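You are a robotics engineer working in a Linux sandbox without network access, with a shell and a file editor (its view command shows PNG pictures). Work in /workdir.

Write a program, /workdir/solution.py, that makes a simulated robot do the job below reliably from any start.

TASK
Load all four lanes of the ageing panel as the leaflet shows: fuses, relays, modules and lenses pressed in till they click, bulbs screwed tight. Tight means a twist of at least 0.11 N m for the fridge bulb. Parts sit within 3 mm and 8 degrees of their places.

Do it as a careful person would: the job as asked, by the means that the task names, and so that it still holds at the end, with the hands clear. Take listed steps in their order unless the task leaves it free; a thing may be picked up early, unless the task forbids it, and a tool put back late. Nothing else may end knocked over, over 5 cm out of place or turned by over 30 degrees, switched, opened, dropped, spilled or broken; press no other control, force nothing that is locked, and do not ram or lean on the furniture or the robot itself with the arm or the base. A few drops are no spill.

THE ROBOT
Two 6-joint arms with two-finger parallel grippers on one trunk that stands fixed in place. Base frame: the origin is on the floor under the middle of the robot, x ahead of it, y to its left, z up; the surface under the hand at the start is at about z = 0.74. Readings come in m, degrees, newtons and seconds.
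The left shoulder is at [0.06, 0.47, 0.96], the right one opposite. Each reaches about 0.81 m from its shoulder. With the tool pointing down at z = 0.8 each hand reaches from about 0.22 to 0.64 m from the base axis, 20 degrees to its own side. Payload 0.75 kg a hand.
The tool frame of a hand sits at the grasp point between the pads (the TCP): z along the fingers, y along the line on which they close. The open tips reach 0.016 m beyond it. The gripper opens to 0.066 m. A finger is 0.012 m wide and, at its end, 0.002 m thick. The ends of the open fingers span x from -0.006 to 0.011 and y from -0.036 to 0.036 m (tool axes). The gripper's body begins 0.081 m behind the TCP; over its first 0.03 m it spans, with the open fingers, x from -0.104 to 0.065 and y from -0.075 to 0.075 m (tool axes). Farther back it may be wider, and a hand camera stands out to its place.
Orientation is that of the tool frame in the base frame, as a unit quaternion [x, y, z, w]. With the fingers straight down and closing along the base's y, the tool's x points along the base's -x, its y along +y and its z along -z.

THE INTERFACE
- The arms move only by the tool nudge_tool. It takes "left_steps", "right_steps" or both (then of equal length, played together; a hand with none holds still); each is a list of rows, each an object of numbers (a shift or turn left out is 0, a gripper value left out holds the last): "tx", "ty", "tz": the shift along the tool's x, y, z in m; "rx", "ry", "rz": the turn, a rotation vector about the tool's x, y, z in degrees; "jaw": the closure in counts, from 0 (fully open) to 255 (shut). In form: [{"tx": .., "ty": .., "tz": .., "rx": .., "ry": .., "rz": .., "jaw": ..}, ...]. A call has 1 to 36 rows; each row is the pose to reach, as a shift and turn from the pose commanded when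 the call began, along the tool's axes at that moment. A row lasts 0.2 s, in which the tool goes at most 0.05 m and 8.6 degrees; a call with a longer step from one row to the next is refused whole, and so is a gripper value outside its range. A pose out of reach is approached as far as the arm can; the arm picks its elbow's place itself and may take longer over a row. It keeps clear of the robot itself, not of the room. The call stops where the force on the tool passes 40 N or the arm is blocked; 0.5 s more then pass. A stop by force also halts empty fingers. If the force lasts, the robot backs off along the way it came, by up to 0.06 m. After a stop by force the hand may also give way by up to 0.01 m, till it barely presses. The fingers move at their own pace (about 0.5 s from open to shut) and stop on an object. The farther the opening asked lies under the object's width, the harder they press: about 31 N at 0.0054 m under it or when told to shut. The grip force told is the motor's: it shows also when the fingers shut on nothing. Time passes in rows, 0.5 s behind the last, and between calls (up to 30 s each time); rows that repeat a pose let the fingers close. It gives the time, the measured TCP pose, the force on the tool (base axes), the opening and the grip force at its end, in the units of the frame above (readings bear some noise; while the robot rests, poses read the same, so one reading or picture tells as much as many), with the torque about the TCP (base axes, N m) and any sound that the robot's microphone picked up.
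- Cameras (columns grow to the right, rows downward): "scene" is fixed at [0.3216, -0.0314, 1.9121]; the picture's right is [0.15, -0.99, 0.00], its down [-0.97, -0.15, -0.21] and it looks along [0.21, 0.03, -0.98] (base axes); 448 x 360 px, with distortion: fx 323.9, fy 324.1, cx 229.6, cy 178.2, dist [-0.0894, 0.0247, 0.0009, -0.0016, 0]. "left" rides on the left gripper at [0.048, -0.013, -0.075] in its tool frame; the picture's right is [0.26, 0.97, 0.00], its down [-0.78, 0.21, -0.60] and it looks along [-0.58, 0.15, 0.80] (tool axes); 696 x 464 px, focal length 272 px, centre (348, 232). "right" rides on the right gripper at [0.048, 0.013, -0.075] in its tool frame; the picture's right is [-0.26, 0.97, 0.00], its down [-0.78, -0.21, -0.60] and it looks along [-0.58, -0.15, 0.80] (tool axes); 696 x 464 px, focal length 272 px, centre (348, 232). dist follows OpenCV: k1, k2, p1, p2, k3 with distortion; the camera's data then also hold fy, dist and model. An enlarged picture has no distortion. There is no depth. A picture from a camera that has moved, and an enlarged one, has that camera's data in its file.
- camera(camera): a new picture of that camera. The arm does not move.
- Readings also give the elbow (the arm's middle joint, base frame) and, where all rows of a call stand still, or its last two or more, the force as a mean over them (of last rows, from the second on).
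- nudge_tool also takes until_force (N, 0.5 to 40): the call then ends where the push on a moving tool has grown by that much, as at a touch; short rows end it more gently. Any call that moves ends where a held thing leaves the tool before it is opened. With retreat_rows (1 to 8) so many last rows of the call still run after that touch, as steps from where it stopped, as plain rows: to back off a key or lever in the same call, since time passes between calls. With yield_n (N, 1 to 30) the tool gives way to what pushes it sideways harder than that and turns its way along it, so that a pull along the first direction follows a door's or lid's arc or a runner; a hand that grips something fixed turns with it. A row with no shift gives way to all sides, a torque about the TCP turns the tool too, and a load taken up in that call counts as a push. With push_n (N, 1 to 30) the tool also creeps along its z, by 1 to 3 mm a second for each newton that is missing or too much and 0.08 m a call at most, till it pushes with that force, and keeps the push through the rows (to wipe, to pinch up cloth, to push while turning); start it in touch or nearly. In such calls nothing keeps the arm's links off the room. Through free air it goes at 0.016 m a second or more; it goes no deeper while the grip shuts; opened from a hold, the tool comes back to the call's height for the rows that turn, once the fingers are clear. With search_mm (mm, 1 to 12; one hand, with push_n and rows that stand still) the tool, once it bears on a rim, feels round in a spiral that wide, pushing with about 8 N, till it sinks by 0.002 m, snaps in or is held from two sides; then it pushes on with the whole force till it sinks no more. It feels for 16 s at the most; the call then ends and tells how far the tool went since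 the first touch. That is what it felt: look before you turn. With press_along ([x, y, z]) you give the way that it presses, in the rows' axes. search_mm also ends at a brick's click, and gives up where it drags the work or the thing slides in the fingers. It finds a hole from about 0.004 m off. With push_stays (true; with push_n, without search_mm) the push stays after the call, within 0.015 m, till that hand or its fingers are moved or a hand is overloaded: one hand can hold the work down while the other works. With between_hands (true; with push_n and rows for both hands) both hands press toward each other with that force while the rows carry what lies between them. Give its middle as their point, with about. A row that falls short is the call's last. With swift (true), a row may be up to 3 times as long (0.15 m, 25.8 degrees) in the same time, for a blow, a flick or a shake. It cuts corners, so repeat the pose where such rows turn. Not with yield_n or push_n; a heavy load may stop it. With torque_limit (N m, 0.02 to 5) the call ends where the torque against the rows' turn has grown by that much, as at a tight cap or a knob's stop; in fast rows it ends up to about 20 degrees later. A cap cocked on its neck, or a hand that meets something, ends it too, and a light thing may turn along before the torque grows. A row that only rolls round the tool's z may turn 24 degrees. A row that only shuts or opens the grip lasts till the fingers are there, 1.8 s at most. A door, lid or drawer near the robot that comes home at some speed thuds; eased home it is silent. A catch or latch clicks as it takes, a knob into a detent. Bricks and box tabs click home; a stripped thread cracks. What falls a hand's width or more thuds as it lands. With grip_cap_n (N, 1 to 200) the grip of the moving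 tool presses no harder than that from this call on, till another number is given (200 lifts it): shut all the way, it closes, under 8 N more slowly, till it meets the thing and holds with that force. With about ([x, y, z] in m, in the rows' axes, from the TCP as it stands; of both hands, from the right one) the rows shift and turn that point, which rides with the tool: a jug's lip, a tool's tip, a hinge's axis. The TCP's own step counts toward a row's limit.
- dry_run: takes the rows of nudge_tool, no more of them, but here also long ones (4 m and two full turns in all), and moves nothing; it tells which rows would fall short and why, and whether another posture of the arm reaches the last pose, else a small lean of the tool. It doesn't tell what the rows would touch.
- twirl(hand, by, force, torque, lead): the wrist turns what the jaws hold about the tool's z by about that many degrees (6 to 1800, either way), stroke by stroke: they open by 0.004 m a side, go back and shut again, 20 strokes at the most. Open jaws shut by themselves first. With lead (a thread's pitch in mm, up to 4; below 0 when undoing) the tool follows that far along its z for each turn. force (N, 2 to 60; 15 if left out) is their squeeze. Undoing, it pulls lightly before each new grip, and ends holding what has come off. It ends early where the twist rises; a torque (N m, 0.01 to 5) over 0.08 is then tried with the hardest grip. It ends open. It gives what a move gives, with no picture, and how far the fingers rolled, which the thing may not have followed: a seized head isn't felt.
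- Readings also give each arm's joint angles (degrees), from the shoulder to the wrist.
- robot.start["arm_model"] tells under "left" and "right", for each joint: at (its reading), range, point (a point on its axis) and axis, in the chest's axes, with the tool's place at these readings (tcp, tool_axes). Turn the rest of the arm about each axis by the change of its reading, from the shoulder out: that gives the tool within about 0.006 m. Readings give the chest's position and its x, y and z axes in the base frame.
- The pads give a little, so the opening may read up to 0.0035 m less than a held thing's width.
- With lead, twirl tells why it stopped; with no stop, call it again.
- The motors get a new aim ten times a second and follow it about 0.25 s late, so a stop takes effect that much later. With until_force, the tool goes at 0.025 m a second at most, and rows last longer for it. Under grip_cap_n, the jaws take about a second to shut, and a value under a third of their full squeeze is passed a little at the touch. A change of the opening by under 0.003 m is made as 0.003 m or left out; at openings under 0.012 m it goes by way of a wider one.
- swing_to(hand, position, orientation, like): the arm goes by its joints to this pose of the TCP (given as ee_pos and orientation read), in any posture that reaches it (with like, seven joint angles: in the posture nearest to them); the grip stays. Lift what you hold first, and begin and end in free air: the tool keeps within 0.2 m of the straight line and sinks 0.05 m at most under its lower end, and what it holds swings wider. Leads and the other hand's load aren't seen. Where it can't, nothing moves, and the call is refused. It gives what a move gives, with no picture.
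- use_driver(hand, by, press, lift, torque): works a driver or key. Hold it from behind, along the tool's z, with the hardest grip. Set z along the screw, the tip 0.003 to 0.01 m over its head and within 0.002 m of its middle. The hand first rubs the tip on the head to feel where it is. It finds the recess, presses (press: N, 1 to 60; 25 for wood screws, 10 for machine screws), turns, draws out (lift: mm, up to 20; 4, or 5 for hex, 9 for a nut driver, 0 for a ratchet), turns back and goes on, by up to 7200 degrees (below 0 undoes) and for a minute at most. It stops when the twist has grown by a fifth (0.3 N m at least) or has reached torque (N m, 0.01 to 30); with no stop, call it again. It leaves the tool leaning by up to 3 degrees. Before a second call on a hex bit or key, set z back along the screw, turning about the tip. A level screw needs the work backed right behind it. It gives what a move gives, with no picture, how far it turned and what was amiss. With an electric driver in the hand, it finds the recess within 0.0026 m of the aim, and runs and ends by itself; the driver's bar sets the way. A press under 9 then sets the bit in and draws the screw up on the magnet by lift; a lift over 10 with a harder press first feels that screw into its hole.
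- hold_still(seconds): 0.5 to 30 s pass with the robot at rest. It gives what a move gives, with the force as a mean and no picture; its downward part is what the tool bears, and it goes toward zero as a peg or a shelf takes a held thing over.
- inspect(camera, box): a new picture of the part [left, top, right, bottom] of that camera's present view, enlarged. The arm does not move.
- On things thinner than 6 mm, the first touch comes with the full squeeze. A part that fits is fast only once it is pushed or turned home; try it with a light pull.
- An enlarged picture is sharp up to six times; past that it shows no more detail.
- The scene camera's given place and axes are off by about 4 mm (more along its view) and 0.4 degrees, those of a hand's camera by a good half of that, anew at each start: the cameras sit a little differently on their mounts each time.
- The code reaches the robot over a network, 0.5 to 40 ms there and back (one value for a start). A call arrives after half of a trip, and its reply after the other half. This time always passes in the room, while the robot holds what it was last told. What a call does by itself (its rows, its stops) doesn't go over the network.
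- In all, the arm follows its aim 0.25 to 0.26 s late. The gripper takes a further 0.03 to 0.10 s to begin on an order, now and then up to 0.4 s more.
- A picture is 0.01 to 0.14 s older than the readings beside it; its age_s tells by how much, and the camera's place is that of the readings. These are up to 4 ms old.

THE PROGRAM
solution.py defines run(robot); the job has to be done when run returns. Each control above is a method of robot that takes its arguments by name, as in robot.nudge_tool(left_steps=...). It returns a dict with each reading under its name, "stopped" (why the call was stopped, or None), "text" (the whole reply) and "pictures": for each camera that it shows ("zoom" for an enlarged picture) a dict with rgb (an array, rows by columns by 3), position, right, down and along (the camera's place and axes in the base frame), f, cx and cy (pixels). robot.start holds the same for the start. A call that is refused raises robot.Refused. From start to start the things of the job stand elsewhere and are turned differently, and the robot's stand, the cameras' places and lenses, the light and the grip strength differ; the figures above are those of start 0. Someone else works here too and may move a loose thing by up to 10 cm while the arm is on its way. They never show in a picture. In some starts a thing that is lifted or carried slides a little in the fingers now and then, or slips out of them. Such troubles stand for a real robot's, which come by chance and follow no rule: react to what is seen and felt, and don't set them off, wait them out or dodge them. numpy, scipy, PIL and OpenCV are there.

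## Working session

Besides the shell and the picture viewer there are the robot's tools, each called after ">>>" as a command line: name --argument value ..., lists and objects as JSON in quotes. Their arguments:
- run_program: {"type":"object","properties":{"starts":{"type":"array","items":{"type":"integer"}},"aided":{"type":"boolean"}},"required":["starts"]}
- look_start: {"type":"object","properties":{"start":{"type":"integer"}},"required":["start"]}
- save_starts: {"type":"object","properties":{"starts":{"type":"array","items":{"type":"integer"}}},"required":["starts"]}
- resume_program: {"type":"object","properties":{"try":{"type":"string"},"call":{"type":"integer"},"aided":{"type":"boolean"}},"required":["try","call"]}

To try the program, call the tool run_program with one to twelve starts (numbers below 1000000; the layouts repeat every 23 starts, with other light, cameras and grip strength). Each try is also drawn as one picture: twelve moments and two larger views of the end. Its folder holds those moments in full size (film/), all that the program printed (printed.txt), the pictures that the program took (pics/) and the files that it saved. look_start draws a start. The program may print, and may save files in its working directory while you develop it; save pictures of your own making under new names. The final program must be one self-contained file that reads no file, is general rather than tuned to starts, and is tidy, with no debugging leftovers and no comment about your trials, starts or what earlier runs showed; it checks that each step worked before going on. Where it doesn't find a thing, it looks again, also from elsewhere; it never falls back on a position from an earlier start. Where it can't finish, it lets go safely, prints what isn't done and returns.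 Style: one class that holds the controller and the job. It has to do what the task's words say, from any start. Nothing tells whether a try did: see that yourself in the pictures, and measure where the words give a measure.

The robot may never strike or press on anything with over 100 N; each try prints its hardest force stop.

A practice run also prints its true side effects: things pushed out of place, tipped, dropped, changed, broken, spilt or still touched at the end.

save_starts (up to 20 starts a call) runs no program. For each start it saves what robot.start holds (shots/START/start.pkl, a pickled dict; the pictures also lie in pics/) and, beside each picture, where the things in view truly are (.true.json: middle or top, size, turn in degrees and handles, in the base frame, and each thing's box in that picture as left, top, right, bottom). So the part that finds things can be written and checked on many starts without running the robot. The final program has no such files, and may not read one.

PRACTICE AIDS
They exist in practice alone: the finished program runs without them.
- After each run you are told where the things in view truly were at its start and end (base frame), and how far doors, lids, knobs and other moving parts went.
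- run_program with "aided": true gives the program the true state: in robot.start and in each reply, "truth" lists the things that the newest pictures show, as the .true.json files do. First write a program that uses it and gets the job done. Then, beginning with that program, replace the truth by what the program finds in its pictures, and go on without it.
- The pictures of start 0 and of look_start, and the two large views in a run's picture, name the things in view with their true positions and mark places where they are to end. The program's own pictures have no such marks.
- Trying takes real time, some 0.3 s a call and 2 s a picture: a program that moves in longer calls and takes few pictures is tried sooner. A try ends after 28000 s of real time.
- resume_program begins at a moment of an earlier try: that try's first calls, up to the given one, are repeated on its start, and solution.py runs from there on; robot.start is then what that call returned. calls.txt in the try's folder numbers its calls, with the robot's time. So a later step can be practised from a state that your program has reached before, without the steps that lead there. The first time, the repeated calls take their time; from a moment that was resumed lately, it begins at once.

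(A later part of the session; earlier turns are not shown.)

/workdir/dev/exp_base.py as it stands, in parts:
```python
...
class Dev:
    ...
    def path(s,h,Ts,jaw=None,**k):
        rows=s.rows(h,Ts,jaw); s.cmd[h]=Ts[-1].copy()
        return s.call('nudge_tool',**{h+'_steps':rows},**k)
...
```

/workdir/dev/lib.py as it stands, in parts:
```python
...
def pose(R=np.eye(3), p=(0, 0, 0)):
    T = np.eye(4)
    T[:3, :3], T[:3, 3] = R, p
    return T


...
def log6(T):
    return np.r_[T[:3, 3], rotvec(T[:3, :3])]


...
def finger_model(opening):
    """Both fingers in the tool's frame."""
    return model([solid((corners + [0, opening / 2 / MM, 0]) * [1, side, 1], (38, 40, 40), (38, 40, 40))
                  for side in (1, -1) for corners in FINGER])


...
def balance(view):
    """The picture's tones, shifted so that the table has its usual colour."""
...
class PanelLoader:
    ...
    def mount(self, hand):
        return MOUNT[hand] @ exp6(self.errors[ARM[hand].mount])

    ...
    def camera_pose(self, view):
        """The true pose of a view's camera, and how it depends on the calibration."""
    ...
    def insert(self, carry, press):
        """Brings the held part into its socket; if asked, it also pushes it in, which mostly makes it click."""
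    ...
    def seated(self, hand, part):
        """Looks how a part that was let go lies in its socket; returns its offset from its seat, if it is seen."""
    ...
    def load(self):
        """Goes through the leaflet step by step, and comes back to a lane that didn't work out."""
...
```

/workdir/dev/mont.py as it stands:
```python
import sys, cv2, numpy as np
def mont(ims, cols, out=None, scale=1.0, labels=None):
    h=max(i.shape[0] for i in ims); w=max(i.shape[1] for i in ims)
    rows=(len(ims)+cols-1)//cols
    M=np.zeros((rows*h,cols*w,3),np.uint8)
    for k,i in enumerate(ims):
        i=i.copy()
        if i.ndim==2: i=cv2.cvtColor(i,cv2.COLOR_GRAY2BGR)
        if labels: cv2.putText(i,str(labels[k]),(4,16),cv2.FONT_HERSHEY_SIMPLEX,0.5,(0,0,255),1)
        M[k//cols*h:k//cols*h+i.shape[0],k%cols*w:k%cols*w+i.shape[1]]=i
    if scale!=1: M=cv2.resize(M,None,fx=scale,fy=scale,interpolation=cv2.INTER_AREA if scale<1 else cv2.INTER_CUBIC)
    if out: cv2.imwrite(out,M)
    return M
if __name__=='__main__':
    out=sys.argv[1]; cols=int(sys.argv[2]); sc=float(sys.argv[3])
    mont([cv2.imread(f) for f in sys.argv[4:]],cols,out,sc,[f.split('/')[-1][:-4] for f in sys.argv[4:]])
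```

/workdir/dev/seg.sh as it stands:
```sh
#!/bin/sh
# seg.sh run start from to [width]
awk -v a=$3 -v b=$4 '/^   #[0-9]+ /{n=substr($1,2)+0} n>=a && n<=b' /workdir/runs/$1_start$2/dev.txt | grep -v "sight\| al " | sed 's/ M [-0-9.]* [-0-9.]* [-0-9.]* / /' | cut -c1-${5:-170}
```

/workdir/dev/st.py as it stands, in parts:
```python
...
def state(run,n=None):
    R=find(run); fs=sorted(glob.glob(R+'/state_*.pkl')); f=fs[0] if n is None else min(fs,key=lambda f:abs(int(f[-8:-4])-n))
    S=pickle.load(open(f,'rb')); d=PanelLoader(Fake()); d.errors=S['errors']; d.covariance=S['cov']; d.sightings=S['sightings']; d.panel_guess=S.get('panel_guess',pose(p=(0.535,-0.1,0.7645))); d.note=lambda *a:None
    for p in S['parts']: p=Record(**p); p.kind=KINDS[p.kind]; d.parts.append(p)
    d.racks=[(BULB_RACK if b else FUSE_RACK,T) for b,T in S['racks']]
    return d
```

```bash
cd /workdir && cat > solution.py <<'E'
import numpy as np
from scipy.spatial.transform import Rotation
def show(tag, r):
    print(tag, r['right_ee_pos'], r['right_force'], r['right_grip_width'], [l for l in r['text'].split('\n') if 'heard' in l or 'snap' in l or 'sound' in l], r['stopped'])
def truth(robot):
    r = robot.camera(camera='right')
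    print('   ', [(t['name'], t['centre'], t['yaw'], t['tilt']) for t in r.get('truth') or [] if 'black relay' in t['name'] and t['centre'][2] > 0.77])
def go(robot, r, v, n=2, **k):
    d = Rotation.from_quat(r['right_orientation']).as_matrix().T @ v
    return robot.nudge_tool(right_steps=[dict(tx=d[0], ty=d[1], tz=d[2], **k)] * n)
def run(robot):
    r = robot.start; show('start', r); truth(robot)
    r = go(robot, r, [0, 0, 0], 4, jaw=240); show('shut', r)
    r = go(robot, r, [-0.003, 0, -0.005]); show('over', r); truth(robot)
    for k in range(14):
        r = go(robot, r, [0, 0, -0.003]); show(k, r); truth(robot)
        if r['stopped'] or r['right_force'][2] > 32: break
    r = go(robot, r, [0, 0, 0.045], 3); show('up', r)
    r = go(robot, r, [0, 0, 0], 4, jaw=60); truth(robot)
E
grep -l "heard" runs/0[45]*/dev.txt | wc -l; grep -h -o "heard[^/]*" runs/0[3-5]*/dev.txt | sed 's/[0-9.]\+/N/g' | sort | uniq -c | sort -rn | head; for f in runs/0[45]*/dev.txt; do echo -n "$(echo $f | cut -d/ -f2):$(grep -c snap $f) "; done
```

```text
59
   1068 heard: snap
     61 heard: snap 
      6 heard: pop
      2 heard: pop 
      1 heard: thud 
      1 heard: thud
040_start11:3 040_start13:4 040_start7:0 040_start8:5 041_start11:8 041_start13:8 041_start6:8 041_start7:7 042_start17:16 042_start18:16 042_start20:16 042_start21:16 042_start22:16 042_start23:16 042_start24:16 042_start25:16 042_start26:16 042_start27:16 042_start28:16 042_start30:16 043_start236:16 043_start238:16 043_start239:16 043_start240:16 043_start241:16 043_start242:16 043_start243:16 043_start244:16 043_start245:16 043_start246:16 043_start247:16 043_start249:16 044_start1:14 044_start12:9 044_start14:14 044_start3:15 044_start6:12 044_start9:15 046_start506:16 046_start511:16 046_start513:16 047_start511:0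 048_start511:0 049_start506:0 050_start506:0 051_start506:16 051_start511:16 051_start513:16 051_start514:16 051_start515:16 051_start516:16 055_start1529:16 055_start1530:16 055_start1531:16 055_start1532:16 055_start1533:16 055_start1534:16 055_start1535:16 055_start1536:16 055_start1537:16 055_start1538:16 055_start1539:16 055_start1540:16 057_start2305:6 
```

>>> resume_program --try "056_start2305" --call 322 --aided true

```text
start 2305: the program ran to its end; ended at 523 s after 35 calls; force stops 0; side effects: none; picture: runs/060_start2305/film.png
truly, at the start (base frame, m): banded fuse middle [0.571, 0.308, 0.753], turned -3.0 degrees; banded fuse middle [0.568, 0.25, 0.753], turned -3.0 degrees; banded fuse middle [0.565, 0.195, 0.753], turned -3.0 degrees; banded fuse middle [0.562, 0.135, 0.753], turned -3.0 degrees; blue relay middle [0.447, 0.3, 0.758], turned -97.0 degrees; black relay middle [0.396, 0.142, 0.758], turned -109.0 degrees; black relay middle [0.441, 0.099, 0.758], turned -98.0 degrees; blue relay middle [0.369, 0.202, 0.758], turned -95.0 degrees; chip module middle [0.429, -0.309, 0.746], turned -55.0 degrees; chip module middle [0.375, -0.391, 0.746], turned -115.0 degrees; chip module middle [0.475, -0.455, 0.746], turned -54.0 degrees; chip module middle [0.47, -0.389, 0.746], turned -55.0 degrees; clear lens middle [0.658, -0.335, 0.751], turned -76.0 degrees; orange lens middle [0.692, -0.431, 0.751], turned -113.0 degrees; clear lens middle [0.557, -0.381, 0.751], turned -92.0 degrees; orange lens middle [0.527, -0.521, 0.751], turned -107.0 degrees
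truly, at the end (base frame, m): banded fuse middle [0.521, 0.005, 0.775], turned -90.0 degrees; banded fuse middle [0.521, -0.066, 0.775], turned -90.0 degrees; banded fuse middle [0.521, -0.135, 0.775], turned -90.0 degrees; banded fuse middle [0.521, -0.206, 0.775], turned -90.0 degrees; blue relay middle [0.447, 0.3, 0.758], turned -97.0 degrees; black relay middle [0.396, 0.142, 0.758], turned -109.0 degrees; black relay middle [0.563, -0.134, 0.784], turned 91.0 degrees; blue relay middle [0.563, -0.205, 0.782], turned -88.0 degrees; chip module middle [0.429, -0.309, 0.746], turned -55.0 degrees; chip module middle [0.375, -0.391, 0.746], turned -115.0 degrees; chip module middle [0.475, -0.455, 0.746], turned -54.0 degrees; chip module middle [0.47, -0.389, 0.746], turned -55.0 degrees; clear lens middle [0.658, -0.335, 0.751], turned -76.0 degrees; orange lens middle [0.692, -0.431, 0.751], turned -113.0 degrees; clear lens middle [0.557, -0.381, 0.751], turned -92.0 degrees; orange lens middle [0.527, -0.521, 0.751], turned -107.0 degrees
start [0.5615, -0.1425, 0.8344] [3.7, 3.8, -4.7] 0.039 [] None
    [('black relay', [0.562, -0.135, 0.785], 91.0, 3)]
shut [0.5604, -0.142, 0.8347] [3.1, 1.7, -2.9] 0.0039 [] None
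over [0.5601, -0.142, 0.8334] [9.7, 7.1, -1.4] 0.0039 [] None
    [('black relay', [0.562, -0.135, 0.785], 91.0, 3)]
0 [0.5605, -0.1415, 0.833] [5.7, 4.2, -1.6] 0.0039 [] None
    [('black relay', [0.562, -0.135, 0.785], 91.0, 3)]
1 [0.5606, -0.1418, 0.8313] [7.1, 5.2, -0.2] 0.0039 [] None
    [('black relay', [0.562, -0.135, 0.785], 91.0, 3)]
2 [0.5608, -0.1422, 0.8301] [6.9, 4.5, -0.7] 0.0039 [] None
    [('black relay', [0.562, -0.135, 0.785], 91.0, 3)]
3 [0.5605, -0.1415, 0.8298] [2.3, 1.9, -0.7] 0.0039 [] None
    [('black relay', [0.562, -0.135, 0.785], 91.0, 3)]
4 [0.5616, -0.1402, 0.8304] [3.5, 3.1, 1.6] 0.0039 [] None
    [('black relay', [0.562, -0.135, 0.785], 91.0, 3)]
5 [0.5621, -0.1402, 0.8305] [1.7, 0.6, 1.3] 0.0039 [] None
    [('black relay', [0.562, -0.135, 0.785], 91.0, 3)]
6 [0.5626, -0.1398, 0.8282] [-0.1, 0.2, 1.9] 0.0039 [] None
    [('black relay', [0.562, -0.135, 0.785], 91.0, 3)]
7 [0.5628, -0.1393, 0.8259] [-0.1, 0.1, 2.7] 0.0039 [] None
    [('black relay', [0.562, -0.135, 0.785], 91.0, 3)]
8 [0.5624, -0.1395, 0.8234] [1.3, 1.1, 2.6] 0.0039 [] None
    [('black relay', [0.562, -0.135, 0.785], 91.0, 3)]
9 [0.5625, -0.1398, 0.8199] [-0.1, 0.6, 2.6] 0.0039 [] None
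    [('black relay', [0.562, -0.135, 0.785], 91.0, 3)]
10 [0.5628, -0.1392, 0.8196] [-1.2, -0.7, 4.4] 0.0042 [] None
    [('black relay', [0.562, -0.135, 0.785], 91.0, 3)]
11 [0.5631, -0.139, 0.8193] [-5.9, -4.0, 8.2] 0.0042 [] None
    [('black relay', [0.562, -0.135, 0.785], 91.0, 2)]
12 [0.5637, -0.1386, 0.819] [-8.1, -5.3, 9.7] 0.0042 [] None
    [('black relay', [0.563, -0.135, 0.784], 91.0, 1)]
13 [0.5653, -0.1377, 0.8187] [-6.9, -4.8, 11.3] 0.0042 [] None
    [('black relay', [0.563, -0.134, 0.784], 91.0, 2)]
up [0.5604, -0.1412, 0.8312] [0.5, 0.7, -4.0] 0.0039 [] None
    [('black relay', [0.563, -0.134, 0.784], 91.0, 2)]
```

```bash
cd /workdir && sed -i 's/for k in range(14):/r = go(robot, r, [0, 0, -0.03], 4)\n    for k in range(16):/; s/\[0, 0, 0.045\], 3)/[0, 0, 0.045], 3); r = go(robot, r, [0, 0, 0.03], 3)/; s/go(robot, r, \[0, 0, -0.003\])/go(robot, r, [-0.001, -0.0005, -0.003])/' solution.py && tail -12 solution.py
```

```text
    d = Rotation.from_quat(r['right_orientation']).as_matrix().T @ v
    return robot.nudge_tool(right_steps=[dict(tx=d[0], ty=d[1], tz=d[2], **k)] * n)
def run(robot):
    r = robot.start; show('start', r); truth(robot)
    r = go(robot, r, [0, 0, 0], 4, jaw=240); show('shut', r)
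    r = go(robot, r, [-0.003, 0, -0.005]); show('over', r); truth(robot)
    r = go(robot, r, [0, 0, -0.03], 4)
    for k in range(16):
        r = go(robot, r, [-0.001, -0.0005, -0.003]); show(k, r); truth(robot)
        if r['stopped'] or r['right_force'][2] > 32: break
    r = go(robot, r, [0, 0, 0.045], 3); r = go(robot, r, [0, 0, 0.03], 3); show('up', r)
    r = go(robot, r, [0, 0, 0], 4, jaw=60); truth(robot)
```

>>> resume_program --try "056_start2305" --call 322 --aided true

```text
start 2305: the program ran to its end; ended at 527 s after 41 calls; force stops 0; side effects: none; picture: runs/061_start2305/film.png
truly, at the start (base frame, m): banded fuse middle [0.571, 0.308, 0.753], turned -3.0 degrees; banded fuse middle [0.568, 0.25, 0.753], turned -3.0 degrees; banded fuse middle [0.565, 0.195, 0.753], turned -3.0 degrees; banded fuse middle [0.562, 0.135, 0.753], turned -3.0 degrees; blue relay middle [0.447, 0.3, 0.758], turned -97.0 degrees; black relay middle [0.396, 0.142, 0.758], turned -109.0 degrees; black relay middle [0.441, 0.099, 0.758], turned -98.0 degrees; blue relay middle [0.369, 0.202, 0.758], turned -95.0 degrees; chip module middle [0.429, -0.309, 0.746], turned -55.0 degrees; chip module middle [0.375, -0.391, 0.746], turned -115.0 degrees; chip module middle [0.475, -0.455, 0.746], turned -54.0 degrees; chip module middle [0.47, -0.389, 0.746], turned -55.0 degrees; clear lens middle [0.658, -0.335, 0.751], turned -76.0 degrees; orange lens middle [0.692, -0.431, 0.751], turned -113.0 degrees; clear lens middle [0.557, -0.381, 0.751], turned -92.0 degrees; orange lens middle [0.527, -0.521, 0.751], turned -107.0 degrees
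truly, at the end (base frame, m): banded fuse middle [0.521, 0.005, 0.775], turned -90.0 degrees; banded fuse middle [0.521, -0.066, 0.775], turned -90.0 degrees; banded fuse middle [0.521, -0.135, 0.775], turned -90.0 degrees; banded fuse middle [0.521, -0.206, 0.775], turned -90.0 degrees; blue relay middle [0.447, 0.3, 0.758], turned -97.0 degrees; black relay middle [0.396, 0.142, 0.758], turned -109.0 degrees; black relay middle [0.562, -0.135, 0.783], turned 91.0 degrees; blue relay middle [0.563, -0.205, 0.782], turned -88.0 degrees; chip module middle [0.429, -0.309, 0.746], turned -55.0 degrees; chip module middle [0.375, -0.391, 0.746], turned -115.0 degrees; chip module middle [0.475, -0.455, 0.746], turned -54.0 degrees; chip module middle [0.47, -0.389, 0.746], turned -55.0 degrees; clear lens middle [0.658, -0.335, 0.751], turned -76.0 degrees; orange lens middle [0.692, -0.431, 0.751], turned -113.0 degrees; clear lens middle [0.557, -0.381, 0.751], turned -92.0 degrees; orange lens middle [0.527, -0.521, 0.751], turned -107.0 degrees
start [0.5615, -0.1424, 0.8344] [5.1, 2.9, -3.6] 0.039 [] None
    [('black relay', [0.562, -0.135, 0.785], 91.0, 3)]
shut [0.5602, -0.142, 0.8349] [2.9, 2.2, -5.0] 0.0039 [] None
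over [0.56, -0.1419, 0.8334] [10.3, 6.1, -2.0] 0.0039 [] None
    [('black relay', [0.562, -0.135, 0.785], 91.0, 3)]
0 [0.5656, -0.1384, 0.8193] [5.5, 4.8, 7.6] 0.0042 [] None
    [('black relay', [0.562, -0.135, 0.785], 91.0, 2)]
1 [0.5655, -0.1386, 0.8193] [8.0, 4.0, 8.5] 0.0042 [] None
    [('black relay', [0.562, -0.135, 0.785], 91.0, 2)]
2 [0.5655, -0.1387, 0.8193] [6.2, 3.4, 8.9] 0.0042 [] None
    [('black relay', [0.562, -0.135, 0.785], 91.0, 2)]
3 [0.5655, -0.1388, 0.8193] [5.7, 4.0, 10.8] 0.0042 [] None
    [('black relay', [0.562, -0.135, 0.785], 91.0, 2)]
4 [0.5657, -0.1387, 0.8191] [5.5, 3.5, 12.7] 0.0042 [] None
    [('black relay', [0.562, -0.135, 0.784], 91.0, 2)]
5 [0.566, -0.1385, 0.8189] [5.2, 4.0, 13.3] 0.0039 [] None
    [('black relay', [0.563, -0.135, 0.784], 91.0, 2)]
6 [0.5659, -0.1387, 0.8188] [5.4, 3.8, 15.3] 0.0039 [] None
    [('black relay', [0.563, -0.135, 0.784], 91.0, 2)]
7 [0.5658, -0.1381, 0.8182] [5.9, 4.7, 15.3] 0.0039 [] None
    [('black relay', [0.562, -0.134, 0.784], 91.0, 3)]
8 [0.5657, -0.1382, 0.8182] [7.2, 3.4, 16.9] 0.0039 [] None
    [('black relay', [0.562, -0.134, 0.784], 91.0, 3)]
9 [0.5651, -0.1379, 0.8177] [4.3, 3.8, 20.1] 0.0039 [] None
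    [('black relay', [0.562, -0.134, 0.783], 91.0, 5)]
10 [0.5659, -0.138, 0.8175] [4.6, 3.2, 21.0] 0.0039 ['heard: snap'] None
    [('black relay', [0.563, -0.134, 0.783], 91.0, 4)]
11 [0.5665, -0.1382, 0.8172] [6.1, 3.9, 21.6] 0.0039 [] None
    [('black relay', [0.563, -0.134, 0.783], 91.0, 4)]
12 [0.5667, -0.1386, 0.8171] [8.2, 4.8, 22.5] 0.0036 [] None
    [('black relay', [0.563, -0.134, 0.783], 91.0, 3)]
13 [0.5668, -0.1386, 0.817] [4.7, 3.1, 26.7] 0.0039 [] None
    [('black relay', [0.563, -0.134, 0.783], 91.0, 3)]
14 [0.5669, -0.1386, 0.8169] [2.1, 1.3, 30.7] 0.0042 [] None
    [('black relay', [0.563, -0.134, 0.783], 91.0, 3)]
15 [0.5669, -0.1387, 0.8168] [2.3, 0.7, 32.7] 0.0042 [] None
    [('black relay', [0.563, -0.134, 0.783], 91.0, 3)]
up [0.5431, -0.1515, 0.8244] [1.5, 0.7, -5.1] 0.0039 [] None
    [('black relay', [0.562, -0.135, 0.783], 91.0, 4)]
```

```bash
cd /workdir && cp dev/final_052.py solution.py && cat dev/st.py; cat dev/ed.py; cat dev/final.py; ls runs/057_start2305; grep -n "pop" runs/0[3-5]*/dev.txt | cut -c1-200; cat runs/056_start2305/pics/347_right.json
```

```text
import sys; sys.path.insert(0,'/workdir/dev')
from rv import *
def state(run,n=None):
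    R=find(run); fs=sorted(glob.glob(R+'/state_*.pkl')); f=fs[0] if n is None else min(fs,key=lambda f:abs(int(f[-8:-4])-n))
    S=pickle.load(open(f,'rb')); d=PanelLoader(Fake()); d.errors=S['errors']; d.covariance=S['cov']; d.sightings=S['sightings']; d.panel_guess=S.get('panel_guess',pose(p=(0.535,-0.1,0.7645))); d.note=lambda *a:None
    for p in S['parts']: p=Record(**p); p.kind=KINDS[p.kind]; d.parts.append(p)
    d.racks=[(BULB_RACK if b else FUSE_RACK,T) for b,T in S['racks']]
    return d
class Ed:
    def __init__(s,f): s.f='/workdir/'+f; s.s=open(s.f).read()
    def cut(s,a,b,new): i=s.s.index(a); j=s.s.index(b,i) if b else len(s.s); s.s=s.s[:i]+new+s.s[j:]; s.w()
    def rep(s,a,b): assert s.s.count(a)==1,(a,s.s.count(a)); s.s=s.s.replace(a,b); s.w()
    def w(s): open(s.f,'w').write(s.s)
A,B,C,D,J,X=[Ed('src/'+f) for f in ('a_geo.py','b_vis.py','c_parts.py','d_core.py','e_job.py','x_dev.py')]
"""Builds the final solution.py from the sources, without the development notes."""
import ast, re, sys, builtins
text = ''.join(open('/workdir/src/%s.py' % n).read() for n in ('a_geo', 'b_vis', 'c_parts', 'd_core', 'e_job'))
lines, out = text.split('\n'), []
for l in lines:
    if l.strip().startswith('self.note('):
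        continue
    out.append(l)
text = '\n'.join(out)
text = text.replace('            if not part.home:\n        return True\n', '        return True\n')
text = text.replace('except (ValueError, self.robot.Refused) as error:', 'except (ValueError, self.robot.Refused):')
text = text.replace('start, T, clicks = q + FRICTION * np.eye(6)[1], self.hand_pose(hand), self.clicks', 'start, clicks = q + FRICTION * np.eye(6)[1], self.clicks')
text = text.replace(', edge=edge)', ')').replace('    edge.hit = (', '    hit = (').replace('edge.hit.', 'hit.')
tree = ast.parse(text)
assert 'note' not in text and 'truth' not in text and 'open(' not in text
for i, l in enumerate(text.split('\n'), 1):
    if len(l) > 120: print('long', i, len(l), l.strip()[:60])
names = re.findall(r'[A-Za-z_][A-Za-z_0-9]*', text)
from collections import Counter
c = Counter(names)
for node in ast.walk(tree):
    if isinstance(node, (ast.FunctionDef, ast.ClassDef)) and c[node.name] < 2 and not node.name.startswith('__'): print('unused def', node.name)
    if isinstance(node, ast.FunctionDef):
        st = {n.id for n in ast.walk(node) if isinstance(n, ast.Name) and isinstance(n.ctx, ast.Store)} | {a.arg for a in node.args.args}
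        ld = {n.id for n in ast.walk(node) if isinstance(n, ast.Name) and isinstance(n.ctx, ast.Load)}
        for n in st - ld - {'_', 'self'}: print('unused local', node.name, n)
for node in tree.body:
    if isinstance(node, ast.Assign):
        for n in ast.walk(node):
            if isinstance(n, ast.Name) and isinstance(n.ctx, ast.Store) and c[n.id] < 2: print('unused global', n.id)
for node in ast.walk(tree):
    if isinstance(node, ast.Call) and getattr(node.func, 'id', '') == 'Record':
        for k in node.keywords:
            if k.arg and not re.search(r'\.%s\b' % k.arg, text): print('unused field', k.arg)
open(sys.argv[1] if len(sys.argv) > 1 else '/workdir/solution.py', 'w').write(text)
print(len(text.split('\n')), 'lines')
calls.txt
dev.txt
film
film.png
pics
printed.txt
solution.py
state.pkl
state_0046.pkl
state_0086.pkl
state_0128.pkl
state_0184.pkl
state_0228.pkl
state_0268.pkl
state_0320.pkl
runs/035_start3/dev.txt:3255:   #2133 nu r 5  t 2807.2 p 469.4 -220.4 807.1 F -4 -3 22 M -0.28 0.24 -0.09 w 35.5 28.4 heard: pop / stops so far: 1, the hardest at 45 N
runs/040_start11/dev.txt:284:   #199 nu r 11  t 282.5 p 519.9 -207.6 801.1 F 0 1 2 M -0.09 0.19 -0.08 w 12.4 33.2 heard: pop
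runs/040_start8/dev.txt:317:   #204 nu r 5  t 317.5 p 518.1 -68.7 789.2 F -3 0 -4 M -0.02 -0.23 -0.2 w 12.8 32.8 heard: pop
runs/041_start7/dev.txt:138:   #103 nu r 2  t 156.7 p 537.5 -222.8 824.0 F 2 1 -3 M -0.07 -0.1 -0.09 w 12.6 28.7 heard: pop
runs/042_start24/dev.txt:713:   #457 nu r 3  t 703.7 p 468.2 -60.2 808.6 F 2 3 -5 M 0.1 -0.04 0.02 w 24.8 32.4 heard: pop
runs/044_start12/dev.txt:1059:   #866 nu l 2  t 1364.0 p 558.6 8.7 838.6 F 6 -10 -7 M -0.03 0.07 0.19 w 27.0 29.5 heard: pop / stops so far: 6, the hardest at 40 N
runs/046_start506/dev.txt:618:   #419 nu r 3  t 603.6 p 469.0 -201.1 805.9 F 1 1 -5 M 0.09 -0.17 0.05 w 25.0 28.2 heard: pop
runs/051_start515/dev.txt:476:   #320 nu r 7  t 465.9 p 562.1 -201.6 820.6 F -7 -4 1 M -0.07 -0.08 0.01 w 21.2 26.7 heard: pop
{"position": [0.5512, -0.2185, 0.8829], "right": [-0.9384, 0.298, 0.1752], "down": [0.2848, 0.3792, 0.8804], "along": [0.196, 0.876, -0.4407], "f": 272.3, "cx": 348.0, "cy": 232.0, "age_s": 0.034}
```

```bash
cd /workdir && python3 - <<'E'
import glob,re,collections
import numpy as np
# how `seated` fared in the dev logs, per kind
D=collections.defaultdict(list)
for f in sorted(glob.glob('/workdir/runs/04[2-6]*/dev.txt')+glob.glob('/workdir/runs/05*/dev.txt')):
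    for l in open(f):
        m=re.match(r'\s+home (\D+?) ([0-9.]+) (-?[0-9.]+) \[([^\]]*)\]',l)
        if m: D[m.group(1)].append([float(m.group(2))]+[float(x) for x in m.group(4).split()])
for k,v in D.items():
    v=np.array(v); print(k,len(v),'share pct',np.percentile(v[:,0],[0,5,25,50]).round(2),'<0.55:',(v[:,0]<0.55).sum(),'z pct',np.percentile(v[:,3],[0,5,50,95,100]).round(1),'xy>3',(np.abs(v[:,1:3]).max(1)>3).sum(),'tilt>11',(np.linalg.norm(v[:,4:6],axis=1)>11).sum())
E
bash dev/seg.sh 057 2305 270 305 190
```

```text
fuse 205 share pct [0.82 0.86 0.9  0.92] <0.55: 0 z pct [-0.5 -0.3  0.   0.3  0.7] xy>3 0 tilt>11 0
blue relay 136 share pct [0.85 0.9  0.94 0.96] <0.55: 0 z pct [-0.7 -0.1  0.9  2.2  3.7] xy>3 0 tilt>11 0
black relay 144 share pct [0.72 0.83 0.89 0.93] <0.55: 0 z pct [-2.4 -1.7  0.6  4.1  6.4] xy>3 0 tilt>11 0
module 212 share pct [0.91 0.95 0.98 0.99] <0.55: 0 z pct [0.2 0.4 0.8 1.7 2.2] xy>3 0 tilt>11 0
orange lens 106 share pct [0.98 0.99 1.   1.  ] <0.55: 0 z pct [-0.1  0.1  0.5  0.8  0.9] xy>3 0 tilt>11 0
clear lens 104 share pct [0.96 0.98 1.   1.  ] <0.55: 0 z pct [-0.4 -0.2  0.2  0.7  1.1] xy>3 0 tilt>11 0
   #270 nu l 28  t 419.1 p 443.8 99.4 809.8 F -4 4 2 w 32.7 0.0 
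   find black relay 0.92 0.63 [-0.94 -1.23 -0.1  -0.    0.    4.07] at [440.4  99.4 757.9] [([0.441, 0.099, 0.758], -98.0, 0)]
   #272 nu l 7  t 421.1 p 441.9 99.9 780.0 F 0 -1 2 w 32.7 0.1 
   #273 nu l 2  t 422.1 p 442.0 100.5 779.0 F -3 4 2 w 32.7 0.1 
   #274 nu l 1 {'grip_cap_n': 200} t 423.0 p 442.4 99.4 778.9 F 0 1 3 w 20.7 32.6 
   held black relay 0.89 0.52 [-0.05 -1.61 -0.54  1.47 -0.83  0.73] at [440.9  97.7 757.4] [([0.441, 0.098, 0.758], -98.0, 0)]
   #276 nu l 3  t 424.2 p 441.8 100.4 793.2 F 1 -1 -5 w 20.7 32.8 
   #277 nu l 20  t 428.8 p 348.3 0.9 789.4 F 0 0 2 w 20.7 33.3 
   held black relay 0.85 0.67 [-0.96  0.02  1.21  1.58 -0.88  1.47] at [348.4  -1.4 771.4] [([0.35, -0.002, 0.77], -1.0, 3)]
   #279 nu l 3  t 430.0 p 349.3 2.5 781.2 F 1 0 2 w 20.7 33.0 
   #280 nu l 5  t 431.6 p 348.6 3.1 778.1 F -4 6 9 w 20.7 32.7 
   #281 nu l 2  t 432.5 p 348.6 3.1 778.1 F 3 -7 -1 w 20.7 32.9 
   #282 nu l 1  t 434.3 p 348.9 2.9 778.0 F 2 -4 0 w 32.7 0.2 
   #283 nu l 5  t 435.8 p 348.5 2.2 808.5 F 0 -1 -5 w 32.7 0.0 
   find black relay 0.91 0.79 [ 1.1  -1.07  0.48  0.   -0.   -1.18] at [349.5  -0.5 758.5] [([0.35, -0.001, 0.758], -1.0, 0)]
PLAN black relay right from [ 0.349 -0.     0.758] yaw -1 lean 30 q [67, 47, 78, -34, 51, 98] to 2 [ 0.563 -0.134  0.782] yaw 90 lean 30 q [23, 53, 59, 36, 59, -76]
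   #285 nu l 32  t 442.9 p 298.6 419.3 929.9 F 6 -2 -1 w 32.7 0.2 
   #286 nu r 33  t 450.0 p 346.8 -6.6 807.3 F 0 0 2 w 32.7 0.1 
   find black relay 0.83 0.73 [ 1.3  -1.19 -1.09  0.   -0.   -2.87] at [350.8  -1.7 757.4] [([0.35, -0.001, 0.758], -1.0, 0)]
   #288 nu r 2  t 451.4 p 347.5 -10.3 808.5 F -3 -8 1 w 32.7 0.0 
   #289 nu r 8  t 453.5 p 350.5 -12.3 773.5 F -2 -5 2 w 32.7 0.1 
   #290 nu r 2  t 454.4 p 350.5 -12.4 772.6 F -2 -5 3 w 32.7 0.1 
   #291 nu r 1 {'grip_cap_n': 200} t 455.4 p 351.3 -11.6 772.6 F 0 -1 1 w 20.7 33.4 
   held black relay 0.91 0.72 [-0.44 -0.02  1.51 -2.17 -1.38 -0.98] at [350.3  -1.5 758.9] [([0.351, -0.002, 0.758], -4.0, 0)]
   #293 nu r 3  t 456.6 p 350.6 -13.2 782.9 F 0 0 -4 w 20.7 33.2 
   #294 nu r 29  t 463.1 p 569.0 -141.9 830.8 F -4 -1 1 w 20.7 32.3 
   held black relay 0.92 0.72 [-0.02 -0.17  0.23 -0.56  0.19  0.14] at [ 563.6 -135.   806.6] [([0.564, -0.136, 0.806], 91.0, 2)]
   #296 nu r 5  t 464.9 p 568.4 -140.4 820.0 F 1 0 2 w 20.7 33.1 
   held black relay 0.96 0.61 [-0.5  -0.23  0.24 -1.68  1.7   0.69] at [ 562.1 -133.4  796. ] [([0.563, -0.134, 0.796], 91.0, 1)]
   #298 nu r 2  t 466.2 p 568.9 -140.2 818.3 F 1 1 -1 w 20.7 33.0 
   #299 nu r 2  t 467.1 p 569.0 -140.7 814.8 F 2 0 0 w 20.7 33.2 
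   #300 nu r 2  t 468.1 p 570.0 -140.4 817.5 F 4 3 -4 w 20.7 33.1 
   #301 nu r 5  t 469.6 p 569.1 -140.6 813.5 F -8 -3 4 w 20.7 33.2 
   held black relay 0.94 0.57 [ 0.48 -0.08 -0.14  0.75 -1.67 -1.35] at [ 563.1 -133.4  789.3] [([0.563, -0.134, 0.789], 90.0, 2)]
   off [ 0.52  0.44  7.   -0.61 -0.25 -1.05]
   #303 nu r 6  t 471.7 p 568.8 -140.1 809.8 F -8 -2 18 w 20.7 32.7 
   pressed 12 [ 0.01  0.2  -3.51 -0.9  -0.73  0.62]
   held black relay 0.90 0.54 [ 0.25  0.63 -0.54  1.77  0.9   0.57] at [ 563.4 -132.6  785.3] [([0.563, -0.134, 0.786], 91.0, 3)]
   after [ 0.45  1.57  2.91  0.31 -0.01  0.22]
   #305 nu r 6  t 473.8 p 568.0 -139.3 807.0 F 0 1 25 w 20.7 33.2 
   pressed 20 [-0.24  0.24 -2.46 -1.68 -0.99  0.58]
   held black relay 0.83 0.45 [-0.09  0.4  -0.19  2.25  0.52  0.33] at [ 563.1 -131.9  782.6] [([0.563, -0.134, 0.784], 91.0, 4)]
   after [ 0.29  2.24  0.46  0.86 -0.55  1.08]
```

```bash
cd /workdir && bash dev/seg.sh 057 2305 305 322 190; sed -n 1,60p dev/rv.py
```

```text
   #305 nu r 6  t 473.8 p 568.0 -139.3 807.0 F 0 1 25 w 20.7 33.2 
   pressed 20 [-0.24  0.24 -2.46 -1.68 -0.99  0.58]
   held black relay 0.83 0.45 [-0.09  0.4  -0.19  2.25  0.52  0.33] at [ 563.1 -131.9  782.6] [([0.563, -0.134, 0.784], 91.0, 4)]
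   after [ 0.29  2.24  0.46  0.86 -0.55  1.08]
   #307 nu r 3  t 475.6 p 567.6 -139.4 807.1 F 7 4 0 w 20.7 33.1 
   #308 nu r 1  t 476.6 p 567.6 -139.4 807.1 F 7 4 -2 w 32.7 0.1 
   #309 nu r 5  t 478.1 p 565.6 -140.9 838.2 F 1 1 -4 w 32.7 0.2 
   home black relay 0.82 0.62 [-0.78  0.79  1.65 -2.52  2.03  0.66] at [ 561.9 -133.3  784.1] [([0.563, -0.134, 0.784], 91.0, 4)]
   #311 nu r 1  t 479.4 p 566.5 -141.1 839.9 F 1 0 -4 w 3.6 0.0 
   #312 nu r 3  t 480.6 p 567.6 -139.1 836.5 F -3 -2 2 w 3.6 0.0 
   #313 nu r 2  t 481.5 p 567.6 -139.0 835.1 F 1 1 0 w 3.6 0.1 
   #314 nu r 2  t 482.4 p 567.0 -138.1 835.2 F 5 2 1 w 3.6 0.0 
   #315 nu r 5  t 484.0 p 565.0 -139.6 826.8 F -8 -4 3 w 3.6 0.2 
   #316 nu r 6  t 485.7 p 565.3 -142.5 824.3 F 2 1 18 w 3.6 0.1 heard: snap
   pressed 12 [ 0.63 -3.23 -2.27 -0.93 -0.53  0.58]
   #317 nu r 2  t 486.6 p 565.2 -142.5 824.7 F 1 1 1 w 3.6 0.1 
   #318 nu r 4  t 487.9 p 565.0 -138.5 848.0 F 1 -1 -3 w 3.6 0.0 
   #319 nu r 1  t 488.9 p 566.6 -138.4 850.5 F 13 5 -2 w 39.6 0.1 
   home black relay 0.94 0.82 [-0.45 -0.17 -0.37  1.65  2.72  1.14] at [ 562.3 -134.3  782. ] [([0.563, -0.135, 0.782], 91.0, 2)]
   ===== black relay 1
PLAN black relay left from [0.395 0.142 0.758] yaw -109 lean 15 q [38, 36, 96, 22, 45, -86] to None [0.35  0.06  0.758] yaw -150 lean 15 q [48, 45, 77, 19, 62, -111]
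   #321 nu r 32  t 496.7 p 297.5 -415.7 931.6 F 6 2 0 w 39.6 0.1 
   #322 nu l 24  t 502.0 p 395.6 140.6 810.0 F -5 3 2 w 32.7 0.0 
   find black relay 0.94 0.82 [ 1.09 -1.47 -0.96 -0.    0.    0.7 ] at [395.7 140.9 757. ] [([0.396, 0.142, 0.758], -109.0, 0)]
import sys,glob,os; sys.path.insert(0,os.path.dirname(__file__))
from lib import *
from mont import mont
def find(run):
    if os.path.isdir(str(run)): return run
    if run in('last',None): return sorted(glob.glob('/workdir/runs/*'))[-1]
    a=str(run).split(':'); return sorted(glob.glob('/workdir/runs/%03d_*%s'%(int(a[0]),'start'+a[1] if len(a)>1 else '')))[-1]
class Fake:
    def __init__(s): s.start=pickle.load(open('/workdir/shots/0/start.pkl','rb'))
def load(run):
    R=find(run); S=pickle.load(open(R+'/state.pkl','rb')); fs=sorted(glob.glob(R+'/pics/*.png'),key=lambda f:int(os.path.basename(f).split('_')[0])); fs=fs[len(fs)-len(S["views"]):]
    d=PanelLoader(Fake()); d.errors=S['errors']; d.covariance=S['cov']; d.sightings=S['sightings']; d.panel_guess=S.get('panel_guess',pose(p=(0.535,-0.1,0.7645))); d.V={}; d.S=S
    for v,f in zip(S["views"],fs): v=Record(**v); v.file=f; d.V[v.n]=v
    return d
def get(d,n,final=True):
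    v=Record(**vars(d.V[n])); v.rgb=cv2.imread(v.file)[...,::-1].astype(np.float32)
    v.fingers=[(finger_model(v.opening),inv(d.mount(v.camera)))] if v.camera in SIDE else []
    if final: v.T=d.camera_pose(v)[0]
    v.tones=balance(v)
    return v
def draw(view,res,scale=1):
    im=np.clip(view.rgb[...,::-1],0,255).astype(np.uint8).copy()
    if scale!=1: im=cv2.resize(im,None,fx=scale,fy=scale,interpolation=cv2.INTER_CUBIC)
    for r in res:
        uv=(r.edge.uv+0.5)*scale-0.5
        for p,h in zip(uv,getattr(r.edge,'hit',np.zeros(len(uv)))):
            cv2.circle(im,(int(p[0]*16),int(p[1]*16)),14,(255,255,0) if h else (255,0,255),-1,cv2.LINE_AA,4)
    return im
if __name__=='__main__':
    # rv.py run cols scale [crop] n n n
    d=load(sys.argv[1]); a=sys.argv[4:]; crop=a and a[0]=='c'; a=a[1:] if crop else a; ims=[]; ns=[]
    for n in map(int,a):
        n=min(d.V,key=lambda k:abs(k-n-0.1)); im=cv2.imread(d.V[n].file); ns.append(n)
        if crop and d.V[n].camera in SIDE: im=im[40:340,148:548]
        ims.append(im)
    mont(ims,int(sys.argv[2]),'/workdir/v/a.png',float(sys.argv[3]),ns)
```

```bash
cd /workdir && sed -n '/^def lay_closely/,/^def /p;/^def surer/,/^def /p;/^def spread_at/,/^def /p;/^def nearest/,/^def /p' src/c_parts.py src/b_vis.py src/a_geo.py; sed -n 15,32p src/c_parts.py; sed -n 70,100p src/c_parts.py
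```

```text
def lay_closely(view, shape, T, spread, things, wide=True):
    """Fits a part that is close to the camera and in the hand's shade: by its colours, then by any edges."""
    into_camera, others = inv(view.T), in_camera(view, things)
    spread = adjoint(into_camera) @ spread
    rough = fit(view, shape, into_camera @ T, spread, others, wide)
    found = fit(view, Record(**vars(shape) | {"glossy": shape.glossy | True}), rough.T, spread / 2, others, False)
    found.T, found.like = view.T @ found.T, rough.share
    return found


def surer(found, others):
def surer(found, others):
    """A fit, unless one of the others is clearly better."""
    return max([found, *others], key=lambda other: other.share + 0.03 * (other is found))


def is_round(kind, T):
def spread_at(T, shift, turn):
    """Ways in which a pose may be off, by so many mm and degrees along and about the axes of frame T."""
    size = mm_deg(shift, turn)
    return (adjoint(T) * size)[:, size > 0]


def search(view, shape, guess, spread, others, blurs=(5, 3, 1.8)):
def nearest(poses, T):
    """The one of these poses that is turned most like another."""
    return min(poses, key=lambda other: np.abs(other - T)[:3, :3].sum())


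def mm_deg(shift, turn):
                  solid(barrel([(6.85, -3.14), (6.85, 3.14)]), (215, 90, 82), (165, 65, 42)),
                  *(solid(cap * [1, end, 1], (182, 182, 180), (124, 134, 115), glossy) for end in (1, -1))])


def relay_model(top, side):
    return model([solid(bevelled(11, 14, -18, -10.8, 0.8), (215, 205, 185), (165, 155, 132), creases=False),
                  solid(bevelled(11.02, 14.02, -12.9, 18, 1.4), top, side, creases=False)])


def module_model():
    return model([solid(bevelled(22, 13.03, -6.5, 6.5, 1), (238, 237, 234), (195, 197, 191)),
                  solid(box(18.9, 10, (5.5, 6.65)), (62, 126, 80), (62, 126, 80)),
                  *(solid(box(3.3, 3.3, (6.5, 8.3)) + [x, 0, 0], (238, 221, 88), (170, 170, 65))
                    for x in (-11.9, 0, 11.9))])


def lens_model(top, side, creases):
    return model([solid(box(27.18, 18.22, (-11.3, 11.3)), top, side, creases=creases)])
def top_of(shape, T):
    return apply(T, np.vstack(shape.ends))[:, 2].max()


def part_kind(name, shape, half, rests, marks, grip, yaws, turns, seat, rim, perch, funnel, past=0.0, near=None):
    """half: half its size. marks: colours that give it away, and the width of that patch. grip: the fingertips'
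    height over its middle. yaws: from where it is taken. turns: at how many turns it looks the same. seat: x and z
    of its middle on the panel. rim, perch: how far over that it lies when it misses and before it clicks.
    funnel: from how far off a push guides it in. near: its look from close by, if that is another."""
    half = np.array(half) * MM
    grasps = np.array([grasp(grip * MM * UP, yaw, lean, past) for yaw in yaws for lean in range(-180, 180, 5)])
    return Record(name=name, shape=shape, near=near or shape, half=half, rests=rests,
                  marks=tone(np.array(marks[:-1], float)), patch=marks[-1] * MM,
                  grasps=grasps, widths=2 * np.abs(grasps[:, :3, 1]) @ half,
                  turns=[pose(rz(2 * np.pi * k / turns)) for k in range(turns)],
                  seat=np.array([seat[0], 0, seat[1]]) * MM, rim=rim * MM, perch=perch * MM, funnel=funnel * MM)


def relay_kind(name, top, side):
    return part_kind(name, relay_model(top, side), (11, 14, 18), box_rests(11, 14, 18), (top, side, 18),
                     3, (0, 90, 180, 270), 1, (RELAY_X, 18), 8.9, 3, 0.7)


def lens_kind(name, top, side):
    return part_kind(name, lens_model(top, side, False), (27.2, 18.2, 11.3), box_rests(27.2, 18.2, 11.3),
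                     (top, side, 32), 2, (0, 90, 180, 270), 1, (MODULE_X, 11.3), 5.2, 3, 0.15,
                     near=lens_model(top, side, True))


FUSE = part_kind("fuse", fuse_model(), (6.8, 25.5, 6.8), [rest(np.eye(3), 13.3, FUSE_RACK), rest(np.eye(3), 6.9)],
                 ((215, 90, 82), (165, 65, 42), 6), 2, (90,), 2, (FUSE_X, 10.7), 5.8, 5.8, 0.6, 0.004,
```

```bash
cd /workdir && cat > dev/w1.py <<'E'
import sys, json; sys.path.insert(0,'/workdir/dev')
from st import *
d=state('57:2305',320)
d.note=lambda w,*a: print('  ',w,'%.2f %.2f'%(a[1].share,a[1].like), md(log6(inv(a[2])@a[1].T)))
part=[p for p in d.parts if p.kind is BLACK_RELAY and p.home][0]; T0=part.T.copy()
ims=[]
for n,w in ((347,0.0327),(359,0.039)):
    f='/workdir/runs/056_start2305/pics/%d_right'%n; j=json.load(open(f+'.json'))
    given=pose(Rotation.from_matrix(np.transpose([j[k] for k in('right','down','along')])).as_matrix(),j['position'])
    q=ik('right',given@inv(MOUNT['right'])); rgb=cv2.imread(f+'.png')[...,::-1].astype(np.float32)
    def look(c):
        v=Record(camera='right',rgb=rgb,size=np.array(rgb.shape[1::-1]),f=j['f'],centre=np.array([j['cx'],j['cy']])-0.5,given=given,q=q,fingers=[(finger_model(w),inv(d.mount('right')))])
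        v.T=d.camera_pose(v)[0]; v.tones=balance(v); return v
    d.look=look; part.T=T0.copy(); off=d.seated('right',part); print(n, None if off is None else md(off))
    ims.append(cv2.resize(rgb[20:260,220:480,::-1].astype(np.uint8),None,fx=2.5,fy=2.5))
cv2.imwrite('/workdir/v/a.png',np.hstack(ims))
E
python3 dev/w1.py
```

```text
   home 0.84 0.60 [-1.35 -2.21  6.85 -0.93 -0.8   0.94]
347 [-1.35 -2.21  6.85 -0.93 -0.8   0.94]
   home 0.96 0.94 [-0.64  0.64  1.79  2.83  0.54  1.38]
359 [-0.64  0.64  1.79  2.83  0.54  1.38]
```

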